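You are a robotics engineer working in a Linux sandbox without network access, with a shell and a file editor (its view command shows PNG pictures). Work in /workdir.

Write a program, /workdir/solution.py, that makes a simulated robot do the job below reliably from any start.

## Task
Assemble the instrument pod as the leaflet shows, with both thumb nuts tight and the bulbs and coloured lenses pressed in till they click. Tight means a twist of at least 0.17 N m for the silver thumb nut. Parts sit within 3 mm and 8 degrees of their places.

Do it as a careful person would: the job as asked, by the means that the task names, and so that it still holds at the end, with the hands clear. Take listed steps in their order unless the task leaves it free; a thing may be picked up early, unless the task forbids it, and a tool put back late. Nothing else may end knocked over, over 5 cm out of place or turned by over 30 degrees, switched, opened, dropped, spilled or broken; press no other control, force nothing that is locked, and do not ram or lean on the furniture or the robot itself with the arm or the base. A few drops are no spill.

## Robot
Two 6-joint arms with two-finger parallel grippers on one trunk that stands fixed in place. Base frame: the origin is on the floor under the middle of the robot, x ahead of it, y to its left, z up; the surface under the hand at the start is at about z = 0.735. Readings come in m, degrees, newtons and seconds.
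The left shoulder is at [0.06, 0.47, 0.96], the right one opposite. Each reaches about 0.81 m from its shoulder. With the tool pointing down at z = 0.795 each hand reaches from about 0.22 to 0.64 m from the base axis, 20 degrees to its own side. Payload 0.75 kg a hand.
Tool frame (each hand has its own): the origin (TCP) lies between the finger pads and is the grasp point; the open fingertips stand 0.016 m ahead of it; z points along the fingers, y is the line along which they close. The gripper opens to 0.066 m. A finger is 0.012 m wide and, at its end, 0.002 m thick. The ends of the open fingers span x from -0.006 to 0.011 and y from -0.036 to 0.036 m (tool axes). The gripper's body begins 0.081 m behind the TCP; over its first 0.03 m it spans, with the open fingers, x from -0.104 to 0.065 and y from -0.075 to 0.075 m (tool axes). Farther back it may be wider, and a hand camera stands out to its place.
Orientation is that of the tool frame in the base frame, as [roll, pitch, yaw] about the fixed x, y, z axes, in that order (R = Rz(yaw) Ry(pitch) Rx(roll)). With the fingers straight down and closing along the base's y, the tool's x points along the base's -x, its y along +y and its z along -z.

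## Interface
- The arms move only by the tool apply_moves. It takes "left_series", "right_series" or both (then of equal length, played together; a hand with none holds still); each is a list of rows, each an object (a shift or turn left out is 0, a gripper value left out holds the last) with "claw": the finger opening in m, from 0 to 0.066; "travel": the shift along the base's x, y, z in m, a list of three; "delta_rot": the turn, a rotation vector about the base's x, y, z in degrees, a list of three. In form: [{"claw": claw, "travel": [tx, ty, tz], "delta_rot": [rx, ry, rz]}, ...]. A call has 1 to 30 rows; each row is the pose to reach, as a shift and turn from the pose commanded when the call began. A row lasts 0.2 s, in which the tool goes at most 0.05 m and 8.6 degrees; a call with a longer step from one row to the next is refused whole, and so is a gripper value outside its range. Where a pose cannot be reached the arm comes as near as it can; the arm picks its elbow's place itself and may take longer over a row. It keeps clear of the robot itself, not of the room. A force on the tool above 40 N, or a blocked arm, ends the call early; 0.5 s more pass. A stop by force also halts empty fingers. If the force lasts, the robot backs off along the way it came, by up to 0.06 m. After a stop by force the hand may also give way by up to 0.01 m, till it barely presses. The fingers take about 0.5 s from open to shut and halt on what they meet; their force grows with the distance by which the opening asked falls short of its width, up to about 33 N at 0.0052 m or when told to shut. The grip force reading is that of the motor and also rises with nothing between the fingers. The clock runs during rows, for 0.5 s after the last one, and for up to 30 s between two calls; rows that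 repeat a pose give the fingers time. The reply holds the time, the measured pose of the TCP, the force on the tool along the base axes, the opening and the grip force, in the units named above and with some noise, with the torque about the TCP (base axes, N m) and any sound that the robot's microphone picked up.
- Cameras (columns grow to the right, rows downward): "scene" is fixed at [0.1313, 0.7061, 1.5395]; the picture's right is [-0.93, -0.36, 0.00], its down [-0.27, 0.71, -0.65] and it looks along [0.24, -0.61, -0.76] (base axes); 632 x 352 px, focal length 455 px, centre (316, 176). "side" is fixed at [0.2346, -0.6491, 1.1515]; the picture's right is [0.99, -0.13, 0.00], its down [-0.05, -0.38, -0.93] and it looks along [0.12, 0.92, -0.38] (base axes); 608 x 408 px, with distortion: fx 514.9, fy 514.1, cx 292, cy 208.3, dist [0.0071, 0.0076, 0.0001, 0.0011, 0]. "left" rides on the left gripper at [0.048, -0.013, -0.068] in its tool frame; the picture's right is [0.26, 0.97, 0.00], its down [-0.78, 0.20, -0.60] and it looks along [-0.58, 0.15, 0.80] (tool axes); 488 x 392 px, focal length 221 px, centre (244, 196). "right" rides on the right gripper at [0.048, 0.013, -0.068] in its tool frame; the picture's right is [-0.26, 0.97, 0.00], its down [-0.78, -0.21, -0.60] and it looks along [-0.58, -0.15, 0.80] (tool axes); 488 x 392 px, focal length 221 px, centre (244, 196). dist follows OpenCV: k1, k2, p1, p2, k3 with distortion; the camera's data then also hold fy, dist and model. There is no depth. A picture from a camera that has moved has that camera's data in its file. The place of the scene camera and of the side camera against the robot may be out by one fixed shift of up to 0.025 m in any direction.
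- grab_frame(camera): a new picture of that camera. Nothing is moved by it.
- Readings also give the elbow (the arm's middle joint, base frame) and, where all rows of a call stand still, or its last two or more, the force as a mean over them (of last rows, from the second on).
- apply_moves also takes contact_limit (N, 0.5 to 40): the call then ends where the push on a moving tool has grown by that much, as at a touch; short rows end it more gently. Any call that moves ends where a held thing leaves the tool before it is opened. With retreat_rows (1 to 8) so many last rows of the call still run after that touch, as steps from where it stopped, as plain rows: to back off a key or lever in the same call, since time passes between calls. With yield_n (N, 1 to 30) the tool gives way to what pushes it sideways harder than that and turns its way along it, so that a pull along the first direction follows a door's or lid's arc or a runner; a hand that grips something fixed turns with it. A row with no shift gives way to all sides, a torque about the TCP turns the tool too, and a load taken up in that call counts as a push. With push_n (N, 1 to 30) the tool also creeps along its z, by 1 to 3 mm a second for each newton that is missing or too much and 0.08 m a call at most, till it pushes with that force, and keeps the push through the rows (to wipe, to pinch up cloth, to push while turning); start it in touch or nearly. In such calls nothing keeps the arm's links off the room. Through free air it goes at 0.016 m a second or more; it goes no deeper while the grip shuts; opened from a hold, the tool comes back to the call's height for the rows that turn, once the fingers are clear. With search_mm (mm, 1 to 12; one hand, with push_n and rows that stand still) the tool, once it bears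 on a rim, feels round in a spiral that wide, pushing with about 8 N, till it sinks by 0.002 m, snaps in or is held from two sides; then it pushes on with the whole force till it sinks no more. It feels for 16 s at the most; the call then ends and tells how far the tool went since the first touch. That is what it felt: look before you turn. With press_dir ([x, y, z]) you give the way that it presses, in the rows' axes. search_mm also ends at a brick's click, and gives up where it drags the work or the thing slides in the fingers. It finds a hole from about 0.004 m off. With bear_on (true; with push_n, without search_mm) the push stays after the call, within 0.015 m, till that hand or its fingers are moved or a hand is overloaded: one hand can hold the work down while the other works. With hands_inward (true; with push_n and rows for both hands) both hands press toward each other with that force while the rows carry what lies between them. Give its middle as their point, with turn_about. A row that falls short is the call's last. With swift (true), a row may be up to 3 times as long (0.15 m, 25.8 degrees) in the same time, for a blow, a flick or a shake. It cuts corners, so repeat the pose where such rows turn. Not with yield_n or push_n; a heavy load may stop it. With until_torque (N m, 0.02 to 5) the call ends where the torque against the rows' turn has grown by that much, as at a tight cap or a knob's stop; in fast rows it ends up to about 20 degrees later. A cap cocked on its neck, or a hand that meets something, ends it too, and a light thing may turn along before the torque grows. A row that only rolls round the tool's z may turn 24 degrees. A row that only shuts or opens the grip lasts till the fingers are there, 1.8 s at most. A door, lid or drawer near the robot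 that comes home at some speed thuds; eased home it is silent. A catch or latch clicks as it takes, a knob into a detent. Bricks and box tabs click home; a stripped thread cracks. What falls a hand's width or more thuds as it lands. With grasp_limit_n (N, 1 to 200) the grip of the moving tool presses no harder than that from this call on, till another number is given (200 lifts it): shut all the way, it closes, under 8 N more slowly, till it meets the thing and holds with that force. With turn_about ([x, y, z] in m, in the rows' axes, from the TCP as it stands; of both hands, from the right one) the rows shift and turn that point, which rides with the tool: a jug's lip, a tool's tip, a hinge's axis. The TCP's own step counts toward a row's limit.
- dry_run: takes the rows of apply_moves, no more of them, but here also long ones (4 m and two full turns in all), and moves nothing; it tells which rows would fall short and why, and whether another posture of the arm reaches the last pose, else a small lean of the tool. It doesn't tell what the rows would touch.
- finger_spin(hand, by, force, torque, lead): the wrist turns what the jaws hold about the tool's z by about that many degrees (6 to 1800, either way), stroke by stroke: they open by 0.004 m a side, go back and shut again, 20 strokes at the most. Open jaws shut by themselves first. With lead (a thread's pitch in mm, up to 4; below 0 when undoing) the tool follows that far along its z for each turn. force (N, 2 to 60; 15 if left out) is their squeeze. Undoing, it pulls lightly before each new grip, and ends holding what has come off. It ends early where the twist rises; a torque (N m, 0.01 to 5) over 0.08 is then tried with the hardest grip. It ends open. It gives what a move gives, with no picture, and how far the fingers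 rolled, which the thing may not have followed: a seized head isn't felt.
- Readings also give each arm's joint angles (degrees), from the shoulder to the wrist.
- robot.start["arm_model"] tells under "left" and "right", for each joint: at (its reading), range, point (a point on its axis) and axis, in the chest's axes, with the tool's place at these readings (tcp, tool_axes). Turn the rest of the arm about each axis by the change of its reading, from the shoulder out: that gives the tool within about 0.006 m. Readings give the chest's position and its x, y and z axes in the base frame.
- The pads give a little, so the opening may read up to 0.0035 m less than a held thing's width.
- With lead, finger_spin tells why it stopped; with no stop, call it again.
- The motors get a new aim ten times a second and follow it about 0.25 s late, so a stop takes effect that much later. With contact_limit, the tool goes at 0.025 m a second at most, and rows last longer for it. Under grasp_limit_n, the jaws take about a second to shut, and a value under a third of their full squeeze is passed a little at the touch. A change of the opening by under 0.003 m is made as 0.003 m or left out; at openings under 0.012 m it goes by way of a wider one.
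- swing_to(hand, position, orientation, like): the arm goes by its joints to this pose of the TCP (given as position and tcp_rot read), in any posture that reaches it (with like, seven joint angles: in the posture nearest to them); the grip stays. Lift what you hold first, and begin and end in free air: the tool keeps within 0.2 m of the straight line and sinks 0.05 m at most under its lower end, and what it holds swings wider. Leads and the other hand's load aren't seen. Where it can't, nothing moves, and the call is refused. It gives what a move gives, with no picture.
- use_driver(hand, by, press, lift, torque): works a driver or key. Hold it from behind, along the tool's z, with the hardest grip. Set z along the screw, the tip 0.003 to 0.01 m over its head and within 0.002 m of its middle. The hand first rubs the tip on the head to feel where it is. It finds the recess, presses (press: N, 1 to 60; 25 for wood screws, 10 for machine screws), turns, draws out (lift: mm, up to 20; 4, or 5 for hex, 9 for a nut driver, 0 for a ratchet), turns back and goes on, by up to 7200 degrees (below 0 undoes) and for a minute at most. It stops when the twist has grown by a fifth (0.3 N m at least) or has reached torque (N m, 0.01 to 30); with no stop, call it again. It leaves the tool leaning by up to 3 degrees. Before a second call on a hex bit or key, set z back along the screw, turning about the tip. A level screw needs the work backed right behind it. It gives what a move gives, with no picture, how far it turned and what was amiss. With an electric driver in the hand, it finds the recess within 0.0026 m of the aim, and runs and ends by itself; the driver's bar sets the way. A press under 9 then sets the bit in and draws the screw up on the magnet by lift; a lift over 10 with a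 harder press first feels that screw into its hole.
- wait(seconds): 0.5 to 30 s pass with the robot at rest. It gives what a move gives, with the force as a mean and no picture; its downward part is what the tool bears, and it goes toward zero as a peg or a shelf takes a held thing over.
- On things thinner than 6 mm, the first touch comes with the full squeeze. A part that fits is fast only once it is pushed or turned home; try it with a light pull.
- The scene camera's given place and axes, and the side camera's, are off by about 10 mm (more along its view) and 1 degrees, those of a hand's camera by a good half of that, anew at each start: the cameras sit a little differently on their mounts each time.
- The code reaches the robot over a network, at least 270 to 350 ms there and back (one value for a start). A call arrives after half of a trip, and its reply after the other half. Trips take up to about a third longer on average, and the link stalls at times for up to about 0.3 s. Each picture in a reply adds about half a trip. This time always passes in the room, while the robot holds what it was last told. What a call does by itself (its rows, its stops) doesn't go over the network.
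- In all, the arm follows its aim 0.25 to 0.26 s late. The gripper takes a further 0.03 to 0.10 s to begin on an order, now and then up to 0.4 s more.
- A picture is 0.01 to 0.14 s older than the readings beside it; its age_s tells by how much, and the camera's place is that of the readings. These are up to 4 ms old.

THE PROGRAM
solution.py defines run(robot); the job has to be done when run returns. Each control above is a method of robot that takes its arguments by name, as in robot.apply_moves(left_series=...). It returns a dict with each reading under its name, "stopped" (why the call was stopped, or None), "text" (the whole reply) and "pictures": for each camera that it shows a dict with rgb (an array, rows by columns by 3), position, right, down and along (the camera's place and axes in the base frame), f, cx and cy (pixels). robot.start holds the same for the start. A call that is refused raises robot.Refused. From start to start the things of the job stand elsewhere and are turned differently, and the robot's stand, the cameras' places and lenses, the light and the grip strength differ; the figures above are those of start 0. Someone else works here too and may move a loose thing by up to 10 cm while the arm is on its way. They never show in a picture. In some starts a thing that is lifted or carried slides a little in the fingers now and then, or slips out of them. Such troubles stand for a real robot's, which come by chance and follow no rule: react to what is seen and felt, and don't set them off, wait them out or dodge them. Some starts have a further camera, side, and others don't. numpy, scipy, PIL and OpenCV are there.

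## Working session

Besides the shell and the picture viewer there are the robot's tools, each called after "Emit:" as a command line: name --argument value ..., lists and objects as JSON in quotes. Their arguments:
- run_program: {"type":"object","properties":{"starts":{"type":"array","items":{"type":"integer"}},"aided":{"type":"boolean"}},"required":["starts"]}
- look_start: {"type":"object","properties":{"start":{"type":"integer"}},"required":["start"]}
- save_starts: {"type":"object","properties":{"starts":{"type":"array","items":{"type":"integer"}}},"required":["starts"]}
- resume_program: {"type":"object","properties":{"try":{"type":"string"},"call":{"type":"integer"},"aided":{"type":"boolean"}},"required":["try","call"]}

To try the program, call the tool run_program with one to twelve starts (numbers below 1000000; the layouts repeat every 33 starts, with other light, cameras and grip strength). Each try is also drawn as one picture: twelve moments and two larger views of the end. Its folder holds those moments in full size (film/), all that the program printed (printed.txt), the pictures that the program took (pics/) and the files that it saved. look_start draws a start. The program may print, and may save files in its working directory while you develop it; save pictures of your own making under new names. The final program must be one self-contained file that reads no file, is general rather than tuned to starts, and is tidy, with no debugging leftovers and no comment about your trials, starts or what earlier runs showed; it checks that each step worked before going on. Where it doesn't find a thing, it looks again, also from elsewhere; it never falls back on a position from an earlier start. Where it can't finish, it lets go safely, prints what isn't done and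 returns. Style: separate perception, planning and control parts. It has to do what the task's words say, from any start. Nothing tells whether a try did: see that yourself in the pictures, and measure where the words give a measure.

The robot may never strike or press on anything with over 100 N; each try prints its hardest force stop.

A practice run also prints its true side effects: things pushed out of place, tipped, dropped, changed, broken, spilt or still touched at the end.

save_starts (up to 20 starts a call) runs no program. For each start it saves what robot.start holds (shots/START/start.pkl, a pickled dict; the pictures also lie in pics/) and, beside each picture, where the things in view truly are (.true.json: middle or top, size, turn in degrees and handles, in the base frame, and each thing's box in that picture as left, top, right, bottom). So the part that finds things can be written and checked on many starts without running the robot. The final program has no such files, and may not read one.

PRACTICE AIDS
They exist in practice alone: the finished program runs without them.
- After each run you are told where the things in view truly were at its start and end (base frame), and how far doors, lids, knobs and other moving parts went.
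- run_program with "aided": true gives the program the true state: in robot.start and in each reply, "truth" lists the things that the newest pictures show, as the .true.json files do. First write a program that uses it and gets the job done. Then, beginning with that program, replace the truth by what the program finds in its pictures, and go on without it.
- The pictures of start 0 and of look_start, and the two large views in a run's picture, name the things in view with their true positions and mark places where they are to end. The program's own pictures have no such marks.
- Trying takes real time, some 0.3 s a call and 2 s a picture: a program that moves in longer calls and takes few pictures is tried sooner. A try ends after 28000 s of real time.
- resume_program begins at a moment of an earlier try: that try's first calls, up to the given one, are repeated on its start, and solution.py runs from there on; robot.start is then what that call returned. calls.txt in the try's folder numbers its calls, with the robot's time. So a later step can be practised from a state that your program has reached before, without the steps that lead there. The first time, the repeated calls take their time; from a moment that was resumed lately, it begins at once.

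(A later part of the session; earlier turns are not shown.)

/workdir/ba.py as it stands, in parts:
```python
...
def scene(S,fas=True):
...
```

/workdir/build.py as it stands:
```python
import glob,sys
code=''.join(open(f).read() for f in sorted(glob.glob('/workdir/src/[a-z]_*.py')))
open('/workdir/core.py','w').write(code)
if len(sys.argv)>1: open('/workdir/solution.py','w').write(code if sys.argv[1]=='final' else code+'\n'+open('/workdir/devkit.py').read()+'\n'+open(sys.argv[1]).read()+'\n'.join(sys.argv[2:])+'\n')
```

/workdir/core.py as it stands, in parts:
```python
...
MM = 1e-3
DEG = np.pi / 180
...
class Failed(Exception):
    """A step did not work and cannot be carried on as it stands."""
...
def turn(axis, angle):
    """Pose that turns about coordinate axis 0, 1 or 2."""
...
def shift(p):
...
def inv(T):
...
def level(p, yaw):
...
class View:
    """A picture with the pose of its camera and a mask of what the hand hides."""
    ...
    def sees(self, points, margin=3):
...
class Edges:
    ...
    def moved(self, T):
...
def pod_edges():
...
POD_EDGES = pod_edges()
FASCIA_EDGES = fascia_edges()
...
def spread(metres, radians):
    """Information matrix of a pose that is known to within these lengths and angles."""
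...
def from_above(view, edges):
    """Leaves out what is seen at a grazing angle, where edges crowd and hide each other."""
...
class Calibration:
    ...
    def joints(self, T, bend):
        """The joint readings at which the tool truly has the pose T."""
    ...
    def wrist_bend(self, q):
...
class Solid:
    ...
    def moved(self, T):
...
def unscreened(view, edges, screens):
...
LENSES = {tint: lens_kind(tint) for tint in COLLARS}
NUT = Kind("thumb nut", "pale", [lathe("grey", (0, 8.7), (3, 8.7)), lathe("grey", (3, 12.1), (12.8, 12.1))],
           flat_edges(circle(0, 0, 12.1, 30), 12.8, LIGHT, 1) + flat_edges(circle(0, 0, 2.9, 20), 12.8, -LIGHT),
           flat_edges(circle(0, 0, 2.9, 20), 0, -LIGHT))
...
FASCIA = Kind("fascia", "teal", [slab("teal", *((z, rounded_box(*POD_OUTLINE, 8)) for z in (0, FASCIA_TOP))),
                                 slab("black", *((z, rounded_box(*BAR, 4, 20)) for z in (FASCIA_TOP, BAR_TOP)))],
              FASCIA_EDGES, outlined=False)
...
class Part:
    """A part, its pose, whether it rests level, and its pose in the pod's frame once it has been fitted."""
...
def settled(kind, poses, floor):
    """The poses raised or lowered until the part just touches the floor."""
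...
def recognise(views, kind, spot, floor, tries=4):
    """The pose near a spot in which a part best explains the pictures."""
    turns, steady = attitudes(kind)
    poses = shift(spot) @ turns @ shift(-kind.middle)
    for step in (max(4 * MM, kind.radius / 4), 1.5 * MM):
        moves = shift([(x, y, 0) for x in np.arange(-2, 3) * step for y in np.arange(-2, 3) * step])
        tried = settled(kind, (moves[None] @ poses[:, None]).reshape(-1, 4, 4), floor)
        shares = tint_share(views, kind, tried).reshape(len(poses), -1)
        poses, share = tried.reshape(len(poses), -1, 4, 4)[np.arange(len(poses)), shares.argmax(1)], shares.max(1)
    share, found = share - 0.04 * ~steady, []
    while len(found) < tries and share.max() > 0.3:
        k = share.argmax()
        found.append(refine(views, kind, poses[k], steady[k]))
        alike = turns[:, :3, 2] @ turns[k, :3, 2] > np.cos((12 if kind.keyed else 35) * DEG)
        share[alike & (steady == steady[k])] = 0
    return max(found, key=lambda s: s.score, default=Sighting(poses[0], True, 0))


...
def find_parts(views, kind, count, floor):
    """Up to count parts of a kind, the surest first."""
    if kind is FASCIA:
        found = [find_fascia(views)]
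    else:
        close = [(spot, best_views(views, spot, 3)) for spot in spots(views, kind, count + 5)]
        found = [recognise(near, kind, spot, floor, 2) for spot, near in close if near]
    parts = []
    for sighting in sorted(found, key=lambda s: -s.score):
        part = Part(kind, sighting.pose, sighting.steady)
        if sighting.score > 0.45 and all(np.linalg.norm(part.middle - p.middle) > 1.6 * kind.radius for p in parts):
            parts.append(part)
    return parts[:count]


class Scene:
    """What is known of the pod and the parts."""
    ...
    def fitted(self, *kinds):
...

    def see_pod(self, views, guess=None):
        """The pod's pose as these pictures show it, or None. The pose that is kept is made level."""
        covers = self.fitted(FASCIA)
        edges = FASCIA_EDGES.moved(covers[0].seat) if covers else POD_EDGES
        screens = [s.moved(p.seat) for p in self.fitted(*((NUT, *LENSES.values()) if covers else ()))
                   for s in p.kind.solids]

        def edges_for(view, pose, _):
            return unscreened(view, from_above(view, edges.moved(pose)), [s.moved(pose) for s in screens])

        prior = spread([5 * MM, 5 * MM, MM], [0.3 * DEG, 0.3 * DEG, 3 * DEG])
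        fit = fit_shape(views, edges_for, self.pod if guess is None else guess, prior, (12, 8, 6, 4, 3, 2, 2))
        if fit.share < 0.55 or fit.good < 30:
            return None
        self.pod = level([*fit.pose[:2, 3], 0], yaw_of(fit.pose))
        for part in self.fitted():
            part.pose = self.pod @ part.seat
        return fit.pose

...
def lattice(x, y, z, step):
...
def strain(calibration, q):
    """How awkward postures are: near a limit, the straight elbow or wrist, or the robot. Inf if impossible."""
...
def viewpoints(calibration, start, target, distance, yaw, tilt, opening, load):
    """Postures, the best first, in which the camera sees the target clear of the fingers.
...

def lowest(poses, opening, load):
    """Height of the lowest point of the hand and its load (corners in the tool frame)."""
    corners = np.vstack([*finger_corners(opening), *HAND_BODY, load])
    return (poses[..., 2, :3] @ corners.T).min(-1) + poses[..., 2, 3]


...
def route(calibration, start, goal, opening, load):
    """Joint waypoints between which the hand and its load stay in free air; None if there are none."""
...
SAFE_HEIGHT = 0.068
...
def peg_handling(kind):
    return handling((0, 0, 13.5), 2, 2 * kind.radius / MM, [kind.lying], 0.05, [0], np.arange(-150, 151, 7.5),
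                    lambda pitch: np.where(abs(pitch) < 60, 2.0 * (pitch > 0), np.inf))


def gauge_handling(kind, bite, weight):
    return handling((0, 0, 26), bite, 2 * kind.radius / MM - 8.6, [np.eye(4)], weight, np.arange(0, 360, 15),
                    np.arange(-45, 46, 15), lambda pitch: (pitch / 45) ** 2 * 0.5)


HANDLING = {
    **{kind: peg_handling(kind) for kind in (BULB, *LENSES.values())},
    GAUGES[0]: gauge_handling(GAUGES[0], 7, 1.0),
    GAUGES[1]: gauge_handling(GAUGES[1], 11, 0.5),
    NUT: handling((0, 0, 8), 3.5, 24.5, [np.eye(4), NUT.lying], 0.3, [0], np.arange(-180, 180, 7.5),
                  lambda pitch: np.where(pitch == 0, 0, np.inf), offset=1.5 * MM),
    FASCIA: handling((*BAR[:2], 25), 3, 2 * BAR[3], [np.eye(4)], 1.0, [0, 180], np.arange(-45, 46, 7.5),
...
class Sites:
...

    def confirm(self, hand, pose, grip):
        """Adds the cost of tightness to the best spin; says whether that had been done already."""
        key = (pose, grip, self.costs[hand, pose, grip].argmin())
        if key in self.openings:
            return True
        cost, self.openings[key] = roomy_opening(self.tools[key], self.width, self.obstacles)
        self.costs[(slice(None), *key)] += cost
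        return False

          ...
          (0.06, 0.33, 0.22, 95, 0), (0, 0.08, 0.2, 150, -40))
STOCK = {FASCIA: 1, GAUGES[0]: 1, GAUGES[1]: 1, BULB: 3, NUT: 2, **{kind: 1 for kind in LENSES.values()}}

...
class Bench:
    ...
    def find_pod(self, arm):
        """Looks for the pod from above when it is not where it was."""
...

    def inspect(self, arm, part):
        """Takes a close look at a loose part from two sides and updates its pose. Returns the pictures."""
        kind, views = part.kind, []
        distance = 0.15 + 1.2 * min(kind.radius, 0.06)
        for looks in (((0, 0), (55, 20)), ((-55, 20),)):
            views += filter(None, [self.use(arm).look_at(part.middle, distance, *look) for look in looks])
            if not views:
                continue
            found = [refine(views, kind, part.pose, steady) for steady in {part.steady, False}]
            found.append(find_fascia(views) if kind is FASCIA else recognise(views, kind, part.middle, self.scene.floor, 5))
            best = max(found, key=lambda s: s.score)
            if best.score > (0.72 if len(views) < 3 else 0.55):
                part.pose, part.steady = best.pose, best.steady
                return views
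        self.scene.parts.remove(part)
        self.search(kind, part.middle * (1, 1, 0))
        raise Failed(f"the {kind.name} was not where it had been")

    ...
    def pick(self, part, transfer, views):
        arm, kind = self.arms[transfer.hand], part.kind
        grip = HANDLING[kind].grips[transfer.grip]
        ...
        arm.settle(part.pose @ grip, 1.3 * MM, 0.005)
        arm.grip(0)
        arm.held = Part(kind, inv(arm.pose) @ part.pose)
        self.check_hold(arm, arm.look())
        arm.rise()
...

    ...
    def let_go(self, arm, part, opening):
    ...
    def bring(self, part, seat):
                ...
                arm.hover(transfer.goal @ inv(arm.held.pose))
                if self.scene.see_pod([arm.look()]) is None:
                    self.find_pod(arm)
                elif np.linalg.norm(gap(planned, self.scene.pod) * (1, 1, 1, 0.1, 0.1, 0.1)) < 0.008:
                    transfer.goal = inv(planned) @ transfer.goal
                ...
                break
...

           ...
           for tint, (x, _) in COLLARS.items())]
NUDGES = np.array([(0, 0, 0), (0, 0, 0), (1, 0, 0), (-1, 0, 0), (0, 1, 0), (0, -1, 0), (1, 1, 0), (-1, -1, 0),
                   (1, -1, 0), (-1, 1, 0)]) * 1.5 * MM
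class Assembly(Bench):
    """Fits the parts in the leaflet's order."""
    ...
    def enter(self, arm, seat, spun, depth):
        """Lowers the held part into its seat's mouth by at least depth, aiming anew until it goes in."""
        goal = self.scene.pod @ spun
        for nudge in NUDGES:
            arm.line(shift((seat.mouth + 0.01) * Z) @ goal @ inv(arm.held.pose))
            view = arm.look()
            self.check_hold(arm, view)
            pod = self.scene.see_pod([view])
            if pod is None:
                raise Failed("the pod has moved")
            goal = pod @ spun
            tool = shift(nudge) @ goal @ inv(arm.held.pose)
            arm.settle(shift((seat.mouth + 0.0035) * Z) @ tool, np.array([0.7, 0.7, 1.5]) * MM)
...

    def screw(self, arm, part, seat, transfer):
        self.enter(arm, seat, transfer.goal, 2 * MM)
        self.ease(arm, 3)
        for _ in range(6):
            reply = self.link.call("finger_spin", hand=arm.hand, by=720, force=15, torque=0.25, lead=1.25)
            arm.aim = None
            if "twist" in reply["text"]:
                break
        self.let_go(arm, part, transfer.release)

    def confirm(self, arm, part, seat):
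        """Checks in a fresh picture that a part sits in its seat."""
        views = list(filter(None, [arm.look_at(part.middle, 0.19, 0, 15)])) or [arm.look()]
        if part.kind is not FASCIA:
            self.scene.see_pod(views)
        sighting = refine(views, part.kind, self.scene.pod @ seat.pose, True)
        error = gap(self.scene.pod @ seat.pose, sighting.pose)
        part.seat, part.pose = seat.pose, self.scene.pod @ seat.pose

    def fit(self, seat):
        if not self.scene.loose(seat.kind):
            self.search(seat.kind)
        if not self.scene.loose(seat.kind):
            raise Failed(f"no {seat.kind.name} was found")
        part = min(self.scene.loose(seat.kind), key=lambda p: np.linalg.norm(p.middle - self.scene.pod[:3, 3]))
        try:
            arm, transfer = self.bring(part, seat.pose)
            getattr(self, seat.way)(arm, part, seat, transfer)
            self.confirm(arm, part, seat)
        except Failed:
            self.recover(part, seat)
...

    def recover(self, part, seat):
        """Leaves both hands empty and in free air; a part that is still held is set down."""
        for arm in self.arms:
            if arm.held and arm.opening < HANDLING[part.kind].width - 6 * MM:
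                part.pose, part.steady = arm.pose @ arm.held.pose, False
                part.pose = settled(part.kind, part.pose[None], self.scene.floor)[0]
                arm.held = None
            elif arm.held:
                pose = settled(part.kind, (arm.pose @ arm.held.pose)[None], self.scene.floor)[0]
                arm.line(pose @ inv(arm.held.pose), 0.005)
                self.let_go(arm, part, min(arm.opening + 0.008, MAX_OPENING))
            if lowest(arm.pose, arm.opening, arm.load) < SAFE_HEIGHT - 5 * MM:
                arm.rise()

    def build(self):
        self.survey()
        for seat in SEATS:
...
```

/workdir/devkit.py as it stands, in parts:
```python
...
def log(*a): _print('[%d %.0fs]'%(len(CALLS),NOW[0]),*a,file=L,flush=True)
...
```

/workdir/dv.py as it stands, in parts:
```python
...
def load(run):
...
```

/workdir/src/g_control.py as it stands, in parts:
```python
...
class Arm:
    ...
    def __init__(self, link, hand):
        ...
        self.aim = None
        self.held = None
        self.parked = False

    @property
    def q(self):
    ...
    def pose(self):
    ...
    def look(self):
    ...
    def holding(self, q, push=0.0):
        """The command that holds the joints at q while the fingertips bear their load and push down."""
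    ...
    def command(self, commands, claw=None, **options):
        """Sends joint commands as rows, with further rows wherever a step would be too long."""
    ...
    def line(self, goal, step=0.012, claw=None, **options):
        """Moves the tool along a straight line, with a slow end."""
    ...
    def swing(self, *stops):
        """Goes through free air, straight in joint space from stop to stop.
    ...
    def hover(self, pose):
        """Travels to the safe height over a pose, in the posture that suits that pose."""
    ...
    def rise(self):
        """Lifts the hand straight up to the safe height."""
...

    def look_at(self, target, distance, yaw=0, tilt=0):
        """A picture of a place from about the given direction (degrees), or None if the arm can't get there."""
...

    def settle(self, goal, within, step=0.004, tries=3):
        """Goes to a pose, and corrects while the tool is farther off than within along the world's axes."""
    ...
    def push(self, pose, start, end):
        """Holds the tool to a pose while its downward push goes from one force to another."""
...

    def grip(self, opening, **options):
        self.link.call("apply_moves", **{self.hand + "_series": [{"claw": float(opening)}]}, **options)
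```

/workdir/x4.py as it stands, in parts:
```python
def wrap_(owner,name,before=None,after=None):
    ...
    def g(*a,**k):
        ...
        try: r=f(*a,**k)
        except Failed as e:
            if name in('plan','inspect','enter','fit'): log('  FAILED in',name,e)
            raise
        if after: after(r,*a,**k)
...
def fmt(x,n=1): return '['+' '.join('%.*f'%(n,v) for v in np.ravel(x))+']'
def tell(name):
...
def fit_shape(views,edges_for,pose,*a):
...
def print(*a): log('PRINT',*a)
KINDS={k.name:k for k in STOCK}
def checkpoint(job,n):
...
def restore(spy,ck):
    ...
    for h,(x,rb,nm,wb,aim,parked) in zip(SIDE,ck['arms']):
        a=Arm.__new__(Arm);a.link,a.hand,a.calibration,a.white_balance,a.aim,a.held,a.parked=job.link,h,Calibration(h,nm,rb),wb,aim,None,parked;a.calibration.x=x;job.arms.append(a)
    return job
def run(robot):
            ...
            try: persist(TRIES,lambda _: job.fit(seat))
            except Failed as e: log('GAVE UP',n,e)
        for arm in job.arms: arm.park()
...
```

View /workdir/v/a.png

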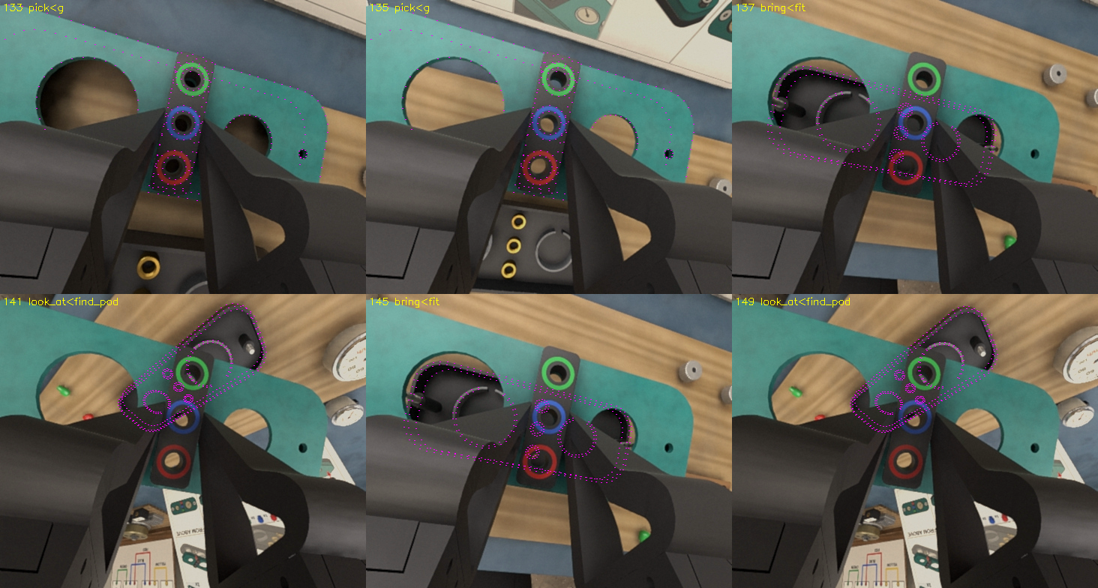

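```bash
cd /workdir && cat > ed.py <<'E'
def sub(f,a,b):
    import glob
    f=glob.glob('/workdir/src/%s_*.py'%f)[0] if len(f)==1 else f
    s=open(f).read();assert s.count(a)==1,(f,a[:60],s.count(a));open(f,'w').write(s.replace(a,b))
def between(f,a,z,b):
    "replaces from a up to (not including) z"
    import glob
    f=glob.glob('/workdir/src/%s_*.py'%f)[0] if len(f)==1 else f
    s=open(f).read();assert s.count(a)==1,(f,a[:60],s.count(a));i=s.index(a);j=s.index(z,i+len(a)) if z else len(s);open(f,'w').write(s[:i]+b+s[j:])
E
python3 - <<'E'
from ed import *
sub('f','2 * kind.radius / MM - 8.6','2 * kind.radius / MM')
sub('f','offset=1.5 * MM','offset=0')
sub('e','''    share, found = share - 0.04 * ~steady, []
''','''    share, found = share - 0.04 * ~steady + (kind is NUT) * (abs(turns[:, 2, 2]) > 0.99), []
''')
sub('e','found = [recognise(near, kind, spot, floor, 2) for','found = [recognise(near, kind, spot, floor, 4 if kind is NUT else 2) for')
between('e','    def see_pod(self, views, guess=None):','        if fit.share < 0.55','''    def pod_edges(self, view, pose, _=None):
        """The edges of the pod, or of the fascia on it, that the fitted parts don't hide from a camera."""
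        covers = self.fitted(FASCIA)
        edges = FASCIA_EDGES.moved(covers[0].seat) if covers else POD_EDGES
        screens = [s.moved(pose @ p.seat) for p in self.fitted(*((NUT, *LENSES.values()) if covers else ()))
                   for s in p.kind.solids]
        return unscreened(view, from_above(view, edges.moved(pose)), screens)

    def shows_pod(self, view):
        """How many of the pod's edge samples the view takes in."""
        return view.sees(self.pod_edges(view, self.pod).points).sum()

    def see_pod(self, views, guess=None):
        """The pod's pose as these pictures show it, or None. The pose that is kept is made level."""
        prior = spread([5 * MM, 5 * MM, MM], [0.3 * DEG, 0.3 * DEG, 3 * DEG])
        fit = fit_shape(views, self.pod_edges, self.pod if guess is None else guess, prior, (12, 8, 6, 4, 3, 2, 2))
''')
sub('f','''def lowest(poses, opening, load):''','''def vantages(calibration, start, view, merit):
    """Postures, the best first, that shift the camera of a view to where a merit of the view is high."""
    moves = lattice((-160, 160), (-80, 80), (0, 160), 40)
    q = calibration.joints(shift(moves) @ calibration.tool(start), np.sign(calibration.wrist_bend(start)))
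    cost = 5 * strain(calibration, q) + 100 * np.linalg.norm(moves, axis=1)
    for k in np.flatnonzero(np.isfinite(cost)):
        cost[k] -= merit(View(view.rgb, view.focal, view.centre, shift(moves[k]) @ view.pose, view.hidden))
    return q[np.argsort(cost)[:min(10, np.isfinite(cost).sum())]]


def lowest(poses, opening, load):''')
between('g','    def look_at(self','    def settle(','''    def look_from(self, options):
        """A picture from the first of these postures that the arm can get to, or None."""
        for q in options:
            stops = route(self.calibration, self.q, q, self.opening, self.load)
            if stops:
                self.swing(*stops)
                return self.look()
        return None

    def look_at(self, target, distance, yaw=0, tilt=0):
        """A picture of a place from about the given direction (degrees), or None if the arm can't get there."""
        return self.look_from(viewpoints(self.calibration, self.q, np.asarray(target, float), distance, yaw * DEG,
                                         tilt * DEG, self.opening, self.load))

''')
sub('g','''    def grip(self, opening''','''    def roll(self, pose, start, end, push=0.0, sink=0.0, **options):
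        """Holds the tool to a pose, pushing down and sinking, while the last joint goes from start to end."""
        share = np.linspace(0, 1, 2 + int(abs(end - start) / (8 * DEG)))[1:]
        path = self.calibration.joints(shift(-sink * np.outer(share, Z)) @ pose, self.bend)
        path[:, 5] = start + (end - start) * share
        return self.command([self.holding(q, push) for q in path], **options)

    def grip(self, opening''')
sub('g','''        self.held = None
        self.parked = False
''','''        self.held = None
        self.taken_at = None
        self.parked = False
''')
sub('h','''        arm.grip(0)
        arm.held = Part(kind, inv(arm.pose) @ part.pose)
''','''        arm.grip(0)
        arm.held, arm.taken_at = Part(kind, inv(arm.pose) @ part.pose), (arm.pose, transfer.opening)
''')
sub('h','''                if self.scene.see_pod([arm.look()]) is None:
                    self.find_pod(arm)
                elif np.linalg.norm(''','''                self.watch_pod(arm)
                if np.linalg.norm(''')
sub('h','''    def inspect(self, arm, part):''','''    def watch_pod(self, arm):
        """Updates the pod's pose with a hand that hovers over it, from aside if what it holds is in the way."""
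        view = arm.look()
        if self.scene.shows_pod(view) < POD_IN_VIEW:
            view = arm.look_from(vantages(arm.calibration, arm.q, view, self.scene.shows_pod)) or view
        if self.scene.see_pod([view]) is None:
            self.find_pod(arm)

    def inspect(self, arm, part):''')
sub('h','''STOCK = {''','''POD_IN_VIEW = 60
STOCK = {''')
sub('h','''        goal = self.scene.pod @ spun
        for nudge in NUDGES:''','''        goal = self.scene.pod @ spun
        arm.hover(goal @ inv(arm.held.pose))
        for nudge in NUDGES:''')
sub('h','''            pod = self.scene.see_pod([view])
            if pod is None:
                raise Failed("the pod has moved")
            goal = pod @ spun
''','''            if self.scene.shows_pod(view) >= POD_IN_VIEW:
                pod = self.scene.see_pod([view])
                if pod is None:
                    raise Failed("the pod has moved")
                goal = pod @ spun
''')
between('h','    def screw(self','    def confirm(','''    def screw(self, arm, part, seat, transfer):
        roll = arm.calibration.joints(self.scene.pod @ transfer.goal @ inv(arm.held.pose), 1)[5]
        goal, tool = self.enter(arm, seat, transfer.goal @ turn(2, roll + STROKE), MM)
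        for _ in range(8):
            tool = shift((*(tool[:2, 3] - arm.pose[:2, 3]), 0)) @ arm.pose
            for a in np.linspace(-STROKE, STROKE, 5)[:-1]:
                tool[2, 3] = arm.pose[2, 3]
                done = arm.roll(tool, a, a + STROKE / 2, 3, 0.5 * MM, until_torque=0.1)
                if not done:
                    break
            if not done:
                break
            part.pose = arm.pose @ arm.held.pose
            arm.push(arm.pose, 3, 0)
            arm.grip(transfer.release)
            held, arm.held = arm.held, None
            arm.roll(arm.pose, arm.q[5], -STROKE)
            part.pose = NUT.fit([arm.look()], level(part.pose[:3, 3], 0), spread(2 * MM, DEG), (6, 4, 3, 2, 2)).pose
            q = arm.calibration.joints(level(part.pose[:3, 3], 0) @ HANDLING[NUT].grips[transfer.grip], 1)
            tool = arm.calibration.tool(np.r_[q[:5], -STROKE])
            arm.settle(tool, MM)
            arm.grip(0)
            arm.held = Part(NUT, inv(arm.pose) @ part.pose)
        self.tighten(arm, tool)
        self.let_go(arm, part, transfer.release)

    def tighten(self, arm, tool):
        pass

''')
sub('h','''NUDGES = ''','''STROKE = 160 * DEG
NUDGES = ''')
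between('h','    def recover(self','    def build(self','''    def recover(self, part, seat):
        """Leaves both hands empty and in free air. A part that is still held is put back where it was taken."""
        for arm in self.arms:
            if arm.held and arm.opening < HANDLING[part.kind].width - 6 * MM:
                part.pose = settled(part.kind, (arm.pose @ arm.held.pose)[None], self.scene.floor)[0]
                part.steady, arm.held = False, None
            if lowest(arm.pose, arm.opening, arm.load) < SAFE_HEIGHT - 5 * MM:
                arm.rise()
            if arm.held:
                tool, opening = arm.taken_at
                arm.hover(tool)
                arm.line(shift(0.008 * Z) @ tool)
                arm.line(tool, 0.003)
                self.let_go(arm, part, opening)

''')
# dev: nut experiment
s=open('x4.py').read()
s=s.replace("KINDS={k.name","""def rolled(r,arm,pose,a,b,*x,**k):
    if not arm.held: return
    R=arm.link.reply;h=arm.hand;log('  roll %.0f..%.0f'%(a/DEG,b/DEG),'q %.1f'%(arm.q[5]/DEG),'z %.1f'%(arm.pose[2,3]/MM),'tz',R[h+'_ft_torque'][2],'f',fmt(R[h+'_ft_force'],0),'w %.1f'%(arm.opening/MM));arm.look();tell('nut')
wrap_(Arm,'roll',after=rolled)
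def tighten(job,arm,tool):
    q=arm.q[5];tool=arm.pose;arm.push(tool,0,12)
    for k in range(12):
        if q+3*DEG*(k+1)>170*DEG: break
        arm.roll(tool,q+3*DEG*k,q+3*DEG*(k+1),12)
        if abs(arm.link.reply[arm.hand+'_ft_torque'][2])>LIMIT[min(len(job.scene.fitted(NUT)),1)]: break
    arm.roll(tool,arm.q[5],arm.q[5],12);arm.push(arm.pose,12,0)
Assembly.tighten=tighten;LIMIT=(.4,1.)
KINDS={k.name""")
s=s.replace("a.held,a.parked=job","a.held,a.parked=job").replace("a.calibration.x=x;","a.calibration.x=x;a.taken_at=None;")
s=s.replace("except Failed as e: log('GAVE UP',n,e)","except Failed as e:\n                log('GAVE UP',n,e)\n                if n==5: break")
open('x4.py','w').write(s)
E
python3 build.py x4.py "SKIP=(0,1,2)" && cat > a.py <<'E'
from dv import *
D=load('016_start4')
for calls in((198,200),(198,200,205),(251,253),(276,278)):
    vs=[e for e in D['V'] if e['call'] in calls];p=vs[0]['marks'][0].mean(0)
    s=recognise([e['v'] for e in vs],NUT,p,Scene().floor,5);print(calls,'%.2f'%s.score,s.pose[:3,2],s.pose[:3,3]/MM)
E
python3 a.py
```

```text
(198, 200) 0.82 [-0.    0.01  1.  ] [ 113.88 -186.34   -1.2 ]
(198, 200, 205) 0.85 [0.   0.02 1.  ] [ 113.74 -186.55   -1.02]
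(251, 253) 0.85 [0.01 0.02 1.  ] [  63.04 -244.26   -1.25]
(276, 278) 0.84 [-0. -0.  1.] [  48.84 -232.65   -1.59]
```

Emit:
run_program --starts '[4,1]' --aided true

```text
start 4: the program ran to its end; ended at 1097 s after 640 calls; force stops 0; side effects: none; picture: runs/017_start4/film.png
truly, at the start (base frame, m): black pod back middle [0.415, 0.02, 0.77], turned -90.0 degrees; speedometer middle [0.506, 0.218, 0.762], turned -89.0 degrees; fuel gauge middle [0.606, 0.202, 0.752], turned 0.0 degrees; teal pod fascia middle [0.532, 0.02, 0.759], turned -90.0 degrees; small panel bulb middle [0.247, 0.16, 0.741], turned 33.0 degrees; small panel bulb middle [0.352, 0.173, 0.751], turned -92.0 degrees; small panel bulb middle [0.323, 0.296, 0.751], turned 55.0 degrees; silver thumb nut middle [0.529, -0.166, 0.751], turned -11.0 degrees; silver thumb nut middle [0.517, -0.237, 0.751], turned -32.0 degrees; green warning lens middle [0.312, -0.145, 0.751], turned 179.0 degrees; blue warning lens middle [0.356, -0.308, 0.741], turned -123.0 degrees; red warning lens middle [0.365, -0.163, 0.751], turned -117.0 degrees; pod parts board middle [0.435, 0.02, 0.745], turned -90.0 degrees
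truly, at the end (base frame, m): black pod back middle [0.316, 0.117, 0.77], turned -178.0 degrees; speedometer middle [0.361, 0.118, 0.766], turned -178.0 degrees; fuel gauge middle [0.263, 0.114, 0.766], turned -179.0 degrees; teal pod fascia middle [0.316, 0.118, 0.778], turned -178.0 degrees; small panel bulb middle [0.246, 0.166, 0.741], turned 33.0 degrees; small panel bulb middle [0.352, 0.175, 0.751], turned -93.0 degrees; small panel bulb middle [0.323, 0.296, 0.751], turned 142.0 degrees; silver thumb nut middle [0.411, 0.121, 0.789], turned 47.0 degrees; silver thumb nut middle [0.517, -0.237, 0.751], turned -32.0 degrees; green warning lens middle [0.316, -0.142, 0.752], turned 89.0 degrees; blue warning lens middle [0.433, -0.359, 0.742], turned -34.0 degrees; red warning lens middle [0.366, -0.161, 0.751], turned -171.0 degrees; yellow patch lead middle [0.564, -0.465, 0.737]; orange work shirt middle [0.639, 0.545, 0.781], its own corners (two of the hem, then the upper outer ends) [[0.599, 0.585, 0.737], [0.533, 0.51, 0.737], [0.655, 0.485, 0.736], [0.563, 0.651, 0.736]], the middle of its top edge [0.64, 0.547, 0.737], 12% lying open

start 1: the program ran to its end; ended at 372 s after 233 calls; force stops 0; side effects: pod fascia is still touched; picture: runs/017_start1/film.png
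truly, at the start (base frame, m): black pod back middle [0.365, -0.03, 0.77], turned -90.0 degrees; speedometer middle [0.31, 0.314, 0.752], turned 131.0 degrees; fuel gauge middle [0.498, 0.202, 0.762], turned 6.0 degrees; teal pod fascia middle [0.482, -0.03, 0.759], turned -90.0 degrees; small panel bulb middle [0.224, 0.059, 0.741], turned -92.0 degrees; small panel bulb middle [0.209, 0.168, 0.741], turned -2.0 degrees; small panel bulb middle [0.292, 0.049, 0.751], turned -21.0 degrees; silver thumb nut middle [0.544, -0.199, 0.741], turned -9.0 degrees; silver thumb nut middle [0.523, -0.27, 0.751], turned -78.0 degrees; green warning lens middle [0.277, -0.183, 0.751], turned -171.0 degrees; blue warning lens middle [0.357, -0.341, 0.741], turned 102.0 degrees; red warning lens middle [0.481, -0.215, 0.751], turned 66.0 degrees; pod parts board middle [0.385, -0.03, 0.745], turned -90.0 degrees; pod leaflet middle [0.72, -0.096, 0.868], turned -85.0 degrees; yellow patch lead middle [0.514, -0.515, 0.737]; yellow plug middle [0.609, -0.479, 0.741], turned -90.0 degrees
truly, at the end (base frame, m): black pod back middle [0.37, -0.022, 0.77], turned -89.0 degrees; speedometer middle [0.371, 0.024, 0.778], turned -105.0 degrees; fuel gauge middle [0.374, -0.075, 0.766], turned -89.0 degrees; teal pod fascia middle [0.14, 0.018, 0.153], turned 175.0 degrees; small panel bulb middle [0.224, 0.059, 0.741], turned -92.0 degrees; small panel bulb middle [0.209, 0.168, 0.741], turned -2.0 degrees; small panel bulb middle [0.292, 0.049, 0.751], turned -22.0 degrees; silver thumb nut middle [0.544, -0.199, 0.741], turned -9.0 degrees; silver thumb nut middle [0.523, -0.27, 0.751], turned -78.0 degrees; green warning lens middle [0.277, -0.183, 0.752], turned -170.0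 degrees; blue warning lens middle [0.357, -0.341, 0.741], turned 102.0 degrees; red warning lens middle [0.481, -0.215, 0.752], turned 65.0 degrees; yellow patch lead middle [0.514, -0.515, 0.737]; orange work shirt middle [0.589, 0.495, 0.781], its own corners (two of the hem, then the upper outer ends) [[0.549, 0.535, 0.737], [0.483, 0.461, 0.737], [0.605, 0.435, 0.736], [0.513, 0.602, 0.736]], the middle of its top edge [0.59, 0.497, 0.737], 12% lying open; red patch lead middle [0.514, -0.645, 0.737]; yellow plug middle [0.609, -0.479, 0.741], turned -90.0 degrees
```

```bash
cd /workdir; cut -c1-200 runs/017_start4/log.txt | sed -n 5,125p
```

```text
[54 67s] CK 3
[54 67s] SEAT speedometer (0, 45, 3)
[59 96s]   inspect speedometer left [87 198 20] 0.78/t1 0.78/t1 0.73/t1u 0.73/t1u 0.73/t1u views 2
[59 96s] PICK speedometer left final 1/0 cost 0.0 open 66/66
[63 101s]   pick score 0.83 [2.2 0.2 -3.3 0.1 -0.4 -2.5]
[64 105s]   settle [-0.3 -0.0 -0.2 -0.1 0.1 0.2]
[66 106s]   held 0.80/115 [0.2 -0.4 0.6 0.4 0.7 1.9] open 55.5
[68 110s]   held 0.80/112 [0.3 -0.1 -0.2 -0.3 -1.2 0.4] open 55.5
[70 112s]   pod 1.00/114 [-1.8 -1.1 -0.5 0.0 0.0 -0.3]
[73 115s]   held 0.83/116 [0.1 -0.0 -0.4 0.0 0.1 -0.2] open 55.5
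[73 115s]   pod 0.95/104 [2.0 0.6 -0.2 0.2 -0.0 0.2]
[75 120s]   settle [-0.5 0.0 -0.2 0.1 0.1 -0.2]
[77 124s]   push 3 [0.5 -0.7 0.4 -0.2 -0.1 -0.2] [3 -4 1]
[77 124s]   height 0.9
[78 124s]   truth speedometer [2 44 22] t1 y0; pod [0 0] 0
[79 125s]   push 1 [-0.0 -0.3 -0.0 -0.1 0.0 0.1] [2 -2 1]
[84 133s]   pod 0.86/248 [0.0 -0.1 -0.8 0.1 -0.1 -0.1]
[84 133s]   confirm score 0.84 [-1.2 0.6 2.3 1.7 0.9 0.6]
[84 133s]   truth speedometer [2 45 21] t0 y0; pod [0 -1] 0
[84 133s] CK 4
[84 133s] SEAT fuel gauge (0, -53, 3)
[88 138s]   inspect fuel gauge left [191 180 8] 0.94/t0 0.93/t0 0.88/t0u 0.88/t0u 0.61/t91 views 2
[88 138s] PICK fuel gauge left final 30/30 cost 0.6 open 52/52
[92 144s]   pick score 0.88 [-0.1 0.3 -1.6 -0.2 -0.1 -1.0]
[93 147s]   settle [-0.1 0.7 -0.2 0.4 -0.0 -0.1]
[95 149s]   held 0.56/73 [-1.6 -1.2 -0.6 0.6 8.4 -0.4] open 36.7
[97 152s]   held 0.49/64 [0.0 -0.0 -0.7 1.6 1.8 1.3] open 36.7
[102 159s]   pod 0.99/77 [-1.0 0.6 -0.2 0.1 0.0 0.0]
[105 163s]   held 0.45/59 [0.2 -0.3 -0.1 0.1 -0.6 1.5] open 36.7
[105 163s]   pod 0.95/101 [0.5 -0.4 -0.0 0.0 -0.1 0.2]
[108 168s]   settle [-0.0 -0.0 0.4 0.1 -0.0 0.1]
[110 173s]   push 3 [0.7 -0.6 2.9 -0.2 -0.2 -0.0] [2 -2 3]
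[110 173s]   height 3.4
[111 173s]   truth gauge [2 -51 24] t9 y6; pod [1 -2] 0
[113 175s]   held 0.52/67 [-0.0 -0.0 0.2 0.5 -0.5 0.0] open 36.5
[113 175s]   pod 0.95/102 [-0.0 -0.9 -0.2 0.0 -0.0 0.1]
[115 179s]   settle [0.1 0.1 0.4 -0.1 0.1 0.0]
[117 184s]   push 3 [1.3 -0.9 3.1 -0.2 -0.4 -0.1] [3 -2 3]
[117 184s]   height 3.6
[118 184s]   truth gauge [3 -51 24] t9 y6; pod [1 -3] 0
[120 186s]   held 0.49/65 [-0.0 -0.0 0.2 0.8 -0.9 0.1] open 36.5
[120 186s]   pod 0.96/106 [0.5 -0.7 -0.1 0.1 -0.1 0.2]
[122 190s]   settle [-0.0 0.0 -0.1 -0.1 -0.0 -0.1]
[124 194s]   push 3 [0.1 -1.4 2.8 -0.4 -0.4 -0.2] [2 -2 1]
[124 194s]   height 3.3
[125 194s]   truth gauge [1 -51 24] t8 y6; pod [2 -4] 1
[127 196s]   held 0.45/61 [-0.0 0.1 0.1 1.3 -0.7 0.1] open 36.5
[127 196s]   pod 0.95/104 [0.1 -1.3 0.0 -0.1 0.1 0.7]
[128 199s]   settle [-0.6 0.2 -0.1 0.2 0.3 0.0]
[130 203s]   push 3 [2.6 -0.8 2.3 -0.4 -0.3 0.3] [4 -4 2]
[130 203s]   height 2.8
[131 203s]   truth gauge [2 -52 24] t8 y8; pod [2 -4] 1
[133 205s]   held 0.45/65 [-0.1 0.0 0.1 0.5 -0.3 0.0] open 36.5
[133 205s]   pod 0.97/104 [0.5 -0.1 -0.2 0.0 -0.1 0.1]
[134 208s]   settle [-0.1 0.4 0.4 -0.1 0.1 0.0]
[136 212s]   push 3 [0.1 -1.4 3.0 -0.2 -0.2 -0.3] [1 -2 3]
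[136 212s]   height 3.5
[137 212s]   truth gauge [2 -52 24] t8 y8; pod [1 -3] 1
[139 214s]   held 0.59/88 [-0.3 0.1 2.1 0.8 -6.2 -0.6] open 36.5
[139 214s]   pod 0.96/101 [-0.5 1.1 -0.2 0.1 -0.1 -0.2]
[142 220s]   settle [-0.2 0.9 -0.6 0.2 0.3 0.0]
[144 224s]   push 3 [-0.4 -0.8 0.5 -0.1 -0.2 -0.0] [2 -1 1]
[144 224s]   height 1.0
[145 224s]   truth gauge [1 -53 24] t2 y8; pod [0 -2] 1
[146 226s]   push 1 [-0.1 0.2 -0.0 0.1 -0.1 -0.1] [0 -0 0]
[150 231s]   pod 0.81/199 [-0.6 0.2 -0.8 0.1 -0.1 -0.2]
[150 231s]   confirm score 0.83 [-0.6 0.5 0.7 0.8 0.5 2.3]
[150 231s]   truth gauge [2 -53 21] t0 y-2; pod [0 -1] 1
[150 231s] CK 5
[150 231s] SEAT fascia (0, 0, 17.3)
[154 235s]   inspect fascia left [117 -1 14] 0.89/t0 0.88/t0 0.84/t0u 0.84/t0u 0.35/t0 views 2
[154 235s] PICK fascia left final -38/-38 cost 1.2 open 32/32
[159 243s]   pick score 0.04 [2.1 5.3 -1.3 -1.4 0.0 -1.1]
[160 246s]   FAILED in fit the fascia has moved
[160 246s] PRINT Trying again: the fascia has moved
[160 246s] SEAT fascia (0, 0, 17.3)
[168 256s]   inspect fascia left [98 56 13] 0.69/t0 0.65/t0 0.63/t0u 0.61/t0u 0.25/t3 views 3
[168 256s] PICK fascia left final -15/-15 cost 0.4 open 32/32
[172 262s]   pick score 0.80 [-0.5 0.8 1.8 -0.1 0.6 -0.1]
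[174 267s]   settle [-0.9 1.0 0.9 0.4 0.2 0.2]
[176 268s]   held 0.64/128 [0.2 -0.9 -1.6 0.2 -0.4 0.2] open 21.1
[178 271s]   held 0.58/115 [-0.1 -0.0 0.3 -0.2 0.0 0.0] open 21.1
[182 275s]   pod 0.81/144 [0.9 -0.8 -0.5 0.1 -0.1 -0.2]
[185 279s]   held 0.66/131 [-0.6 -0.0 2.6 0.3 -0.3 -0.3] open 21.1
[186 282s]   settle [0.5 0.3 0.6 0.0 -0.3 -0.1]
[188 287s]   push 3 [4.3 -3.7 15.5 -1.1 -1.4 -0.4] [-3 4 9]
[188 287s]   height 16.1
[189 287s]   truth fascia [2 -2 49] t2 y-1; pod [3 -5] 1
[191 289s]   held 0.63/125 [-0.0 -0.3 -0.4 1.5 0.1 0.1] open 21.1
[193 293s]   settle [-0.4 0.5 -0.9 0.2 -0.0 0.1]
[195 298s]   push 3 [0.8 -0.6 0.4 -0.2 -0.1 0.1] [0 -2 0]
[195 298s]   height 0.9
[196 298s]   truth fascia [0 0 33] t1 y0; pod [2 -4] 1
[197 300s]   push 1 [-0.0 0.1 0.1 0.0 0.0 0.0] [1 -2 -1]
[202 307s]   confirm score 0.90 [0.8 -1.1 0.8 0.1 -0.1 0.2]
[202 307s]   truth fascia [-1 0 33] t0 y0; pod [2 -4] 1
[202 307s] CK 6
[202 307s] SEAT thumb nut (0, 95, 35.7)
[214 348s]   inspect thumb nut right [113 -186 5] 0.70/t1 0.70/t1 0.67/t0 0.66/t0 0.65/t179 views 3
[214 348s] PICK thumb nut right relay -15/-15 cost 2.4 open 37/37
[222 386s]   pick score 0.82 [0.7 -0.3 -0.5 -0.0 2.0 -4.5]
[223 389s]   settle [-1.0 -0.5 0.2 -0.1 -0.1 0.3]
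[225 390s]   held 0.64/63 [-0.5 0.3 1.1 -0.4 -1.7 -0.1] open 23.6
[227 394s]   held 0.60/59 [0.1 -0.1 -0.7 -0.7 -0.6 0.1] open 23.6
[229 396s]   held 0.59/57 [0.2 0.1 -0.4 -0.8 -1.8 0.3] open 23.6
[239 414s]   inspect thumb nut left [-71 11 5] 0.84/t0 0.83/t0 0.79/t1u 0.71/t178 0.60/t91 views 2
[239 414s] PICK thumb nut left final -0/0 cost 0.0 open 37/37
[243 420s]   pick score 0.80 [0.6 -0.6 -0.5 -0.6 -0.1 2.4]
[244 423s]   settle [-0.1 0.2 -0.8 -0.0 0.1 0.0]
[246 424s]   held 0.60/60 [-0.5 -0.5 0.4 0.3 1.0 -0.3] open 23.6
[248 428s]   held 0.71/71 [0.4 0.1 -0.4 0.9 0.0 -0.0] open 23.6
[250 429s]   pod 0.71/93 [1.1 -1.5 0.8 0.0 -0.3 0.2]
[254 435s]   held 0.67/66 [-0.1 -0.1 0.4 0.1 -1.9 -0.3] open 23.6
[254 435s]   pod 0.72/36 [0.1 0.2 0.7 0.1 -0.2 0.1]
[257 441s]   settle [-0.2 -1.0 -0.2 -0.2 -0.0 0.0]
[259 444s]   push 3 [-0.5 0.8 0.1 0.1 0.1 0.0] [-2 3 1]
[259 444s]   height 11.4
[260 444s]   truth nut [-0 95 56] t2 y-171; pod [2 -4] 1
[261 450s]   roll -160..-80 q -80.2 z 67.6 tz 0.05 f [0 -1 1] w 23.6
[262 450s]   truth nut [-0 95 56] t1 y111; pod [2 -4] 1
[263 453s]   roll -80..0 q -0.3 z 67.4 tz 0.05 f [-3 3 -0] w 23.6
```

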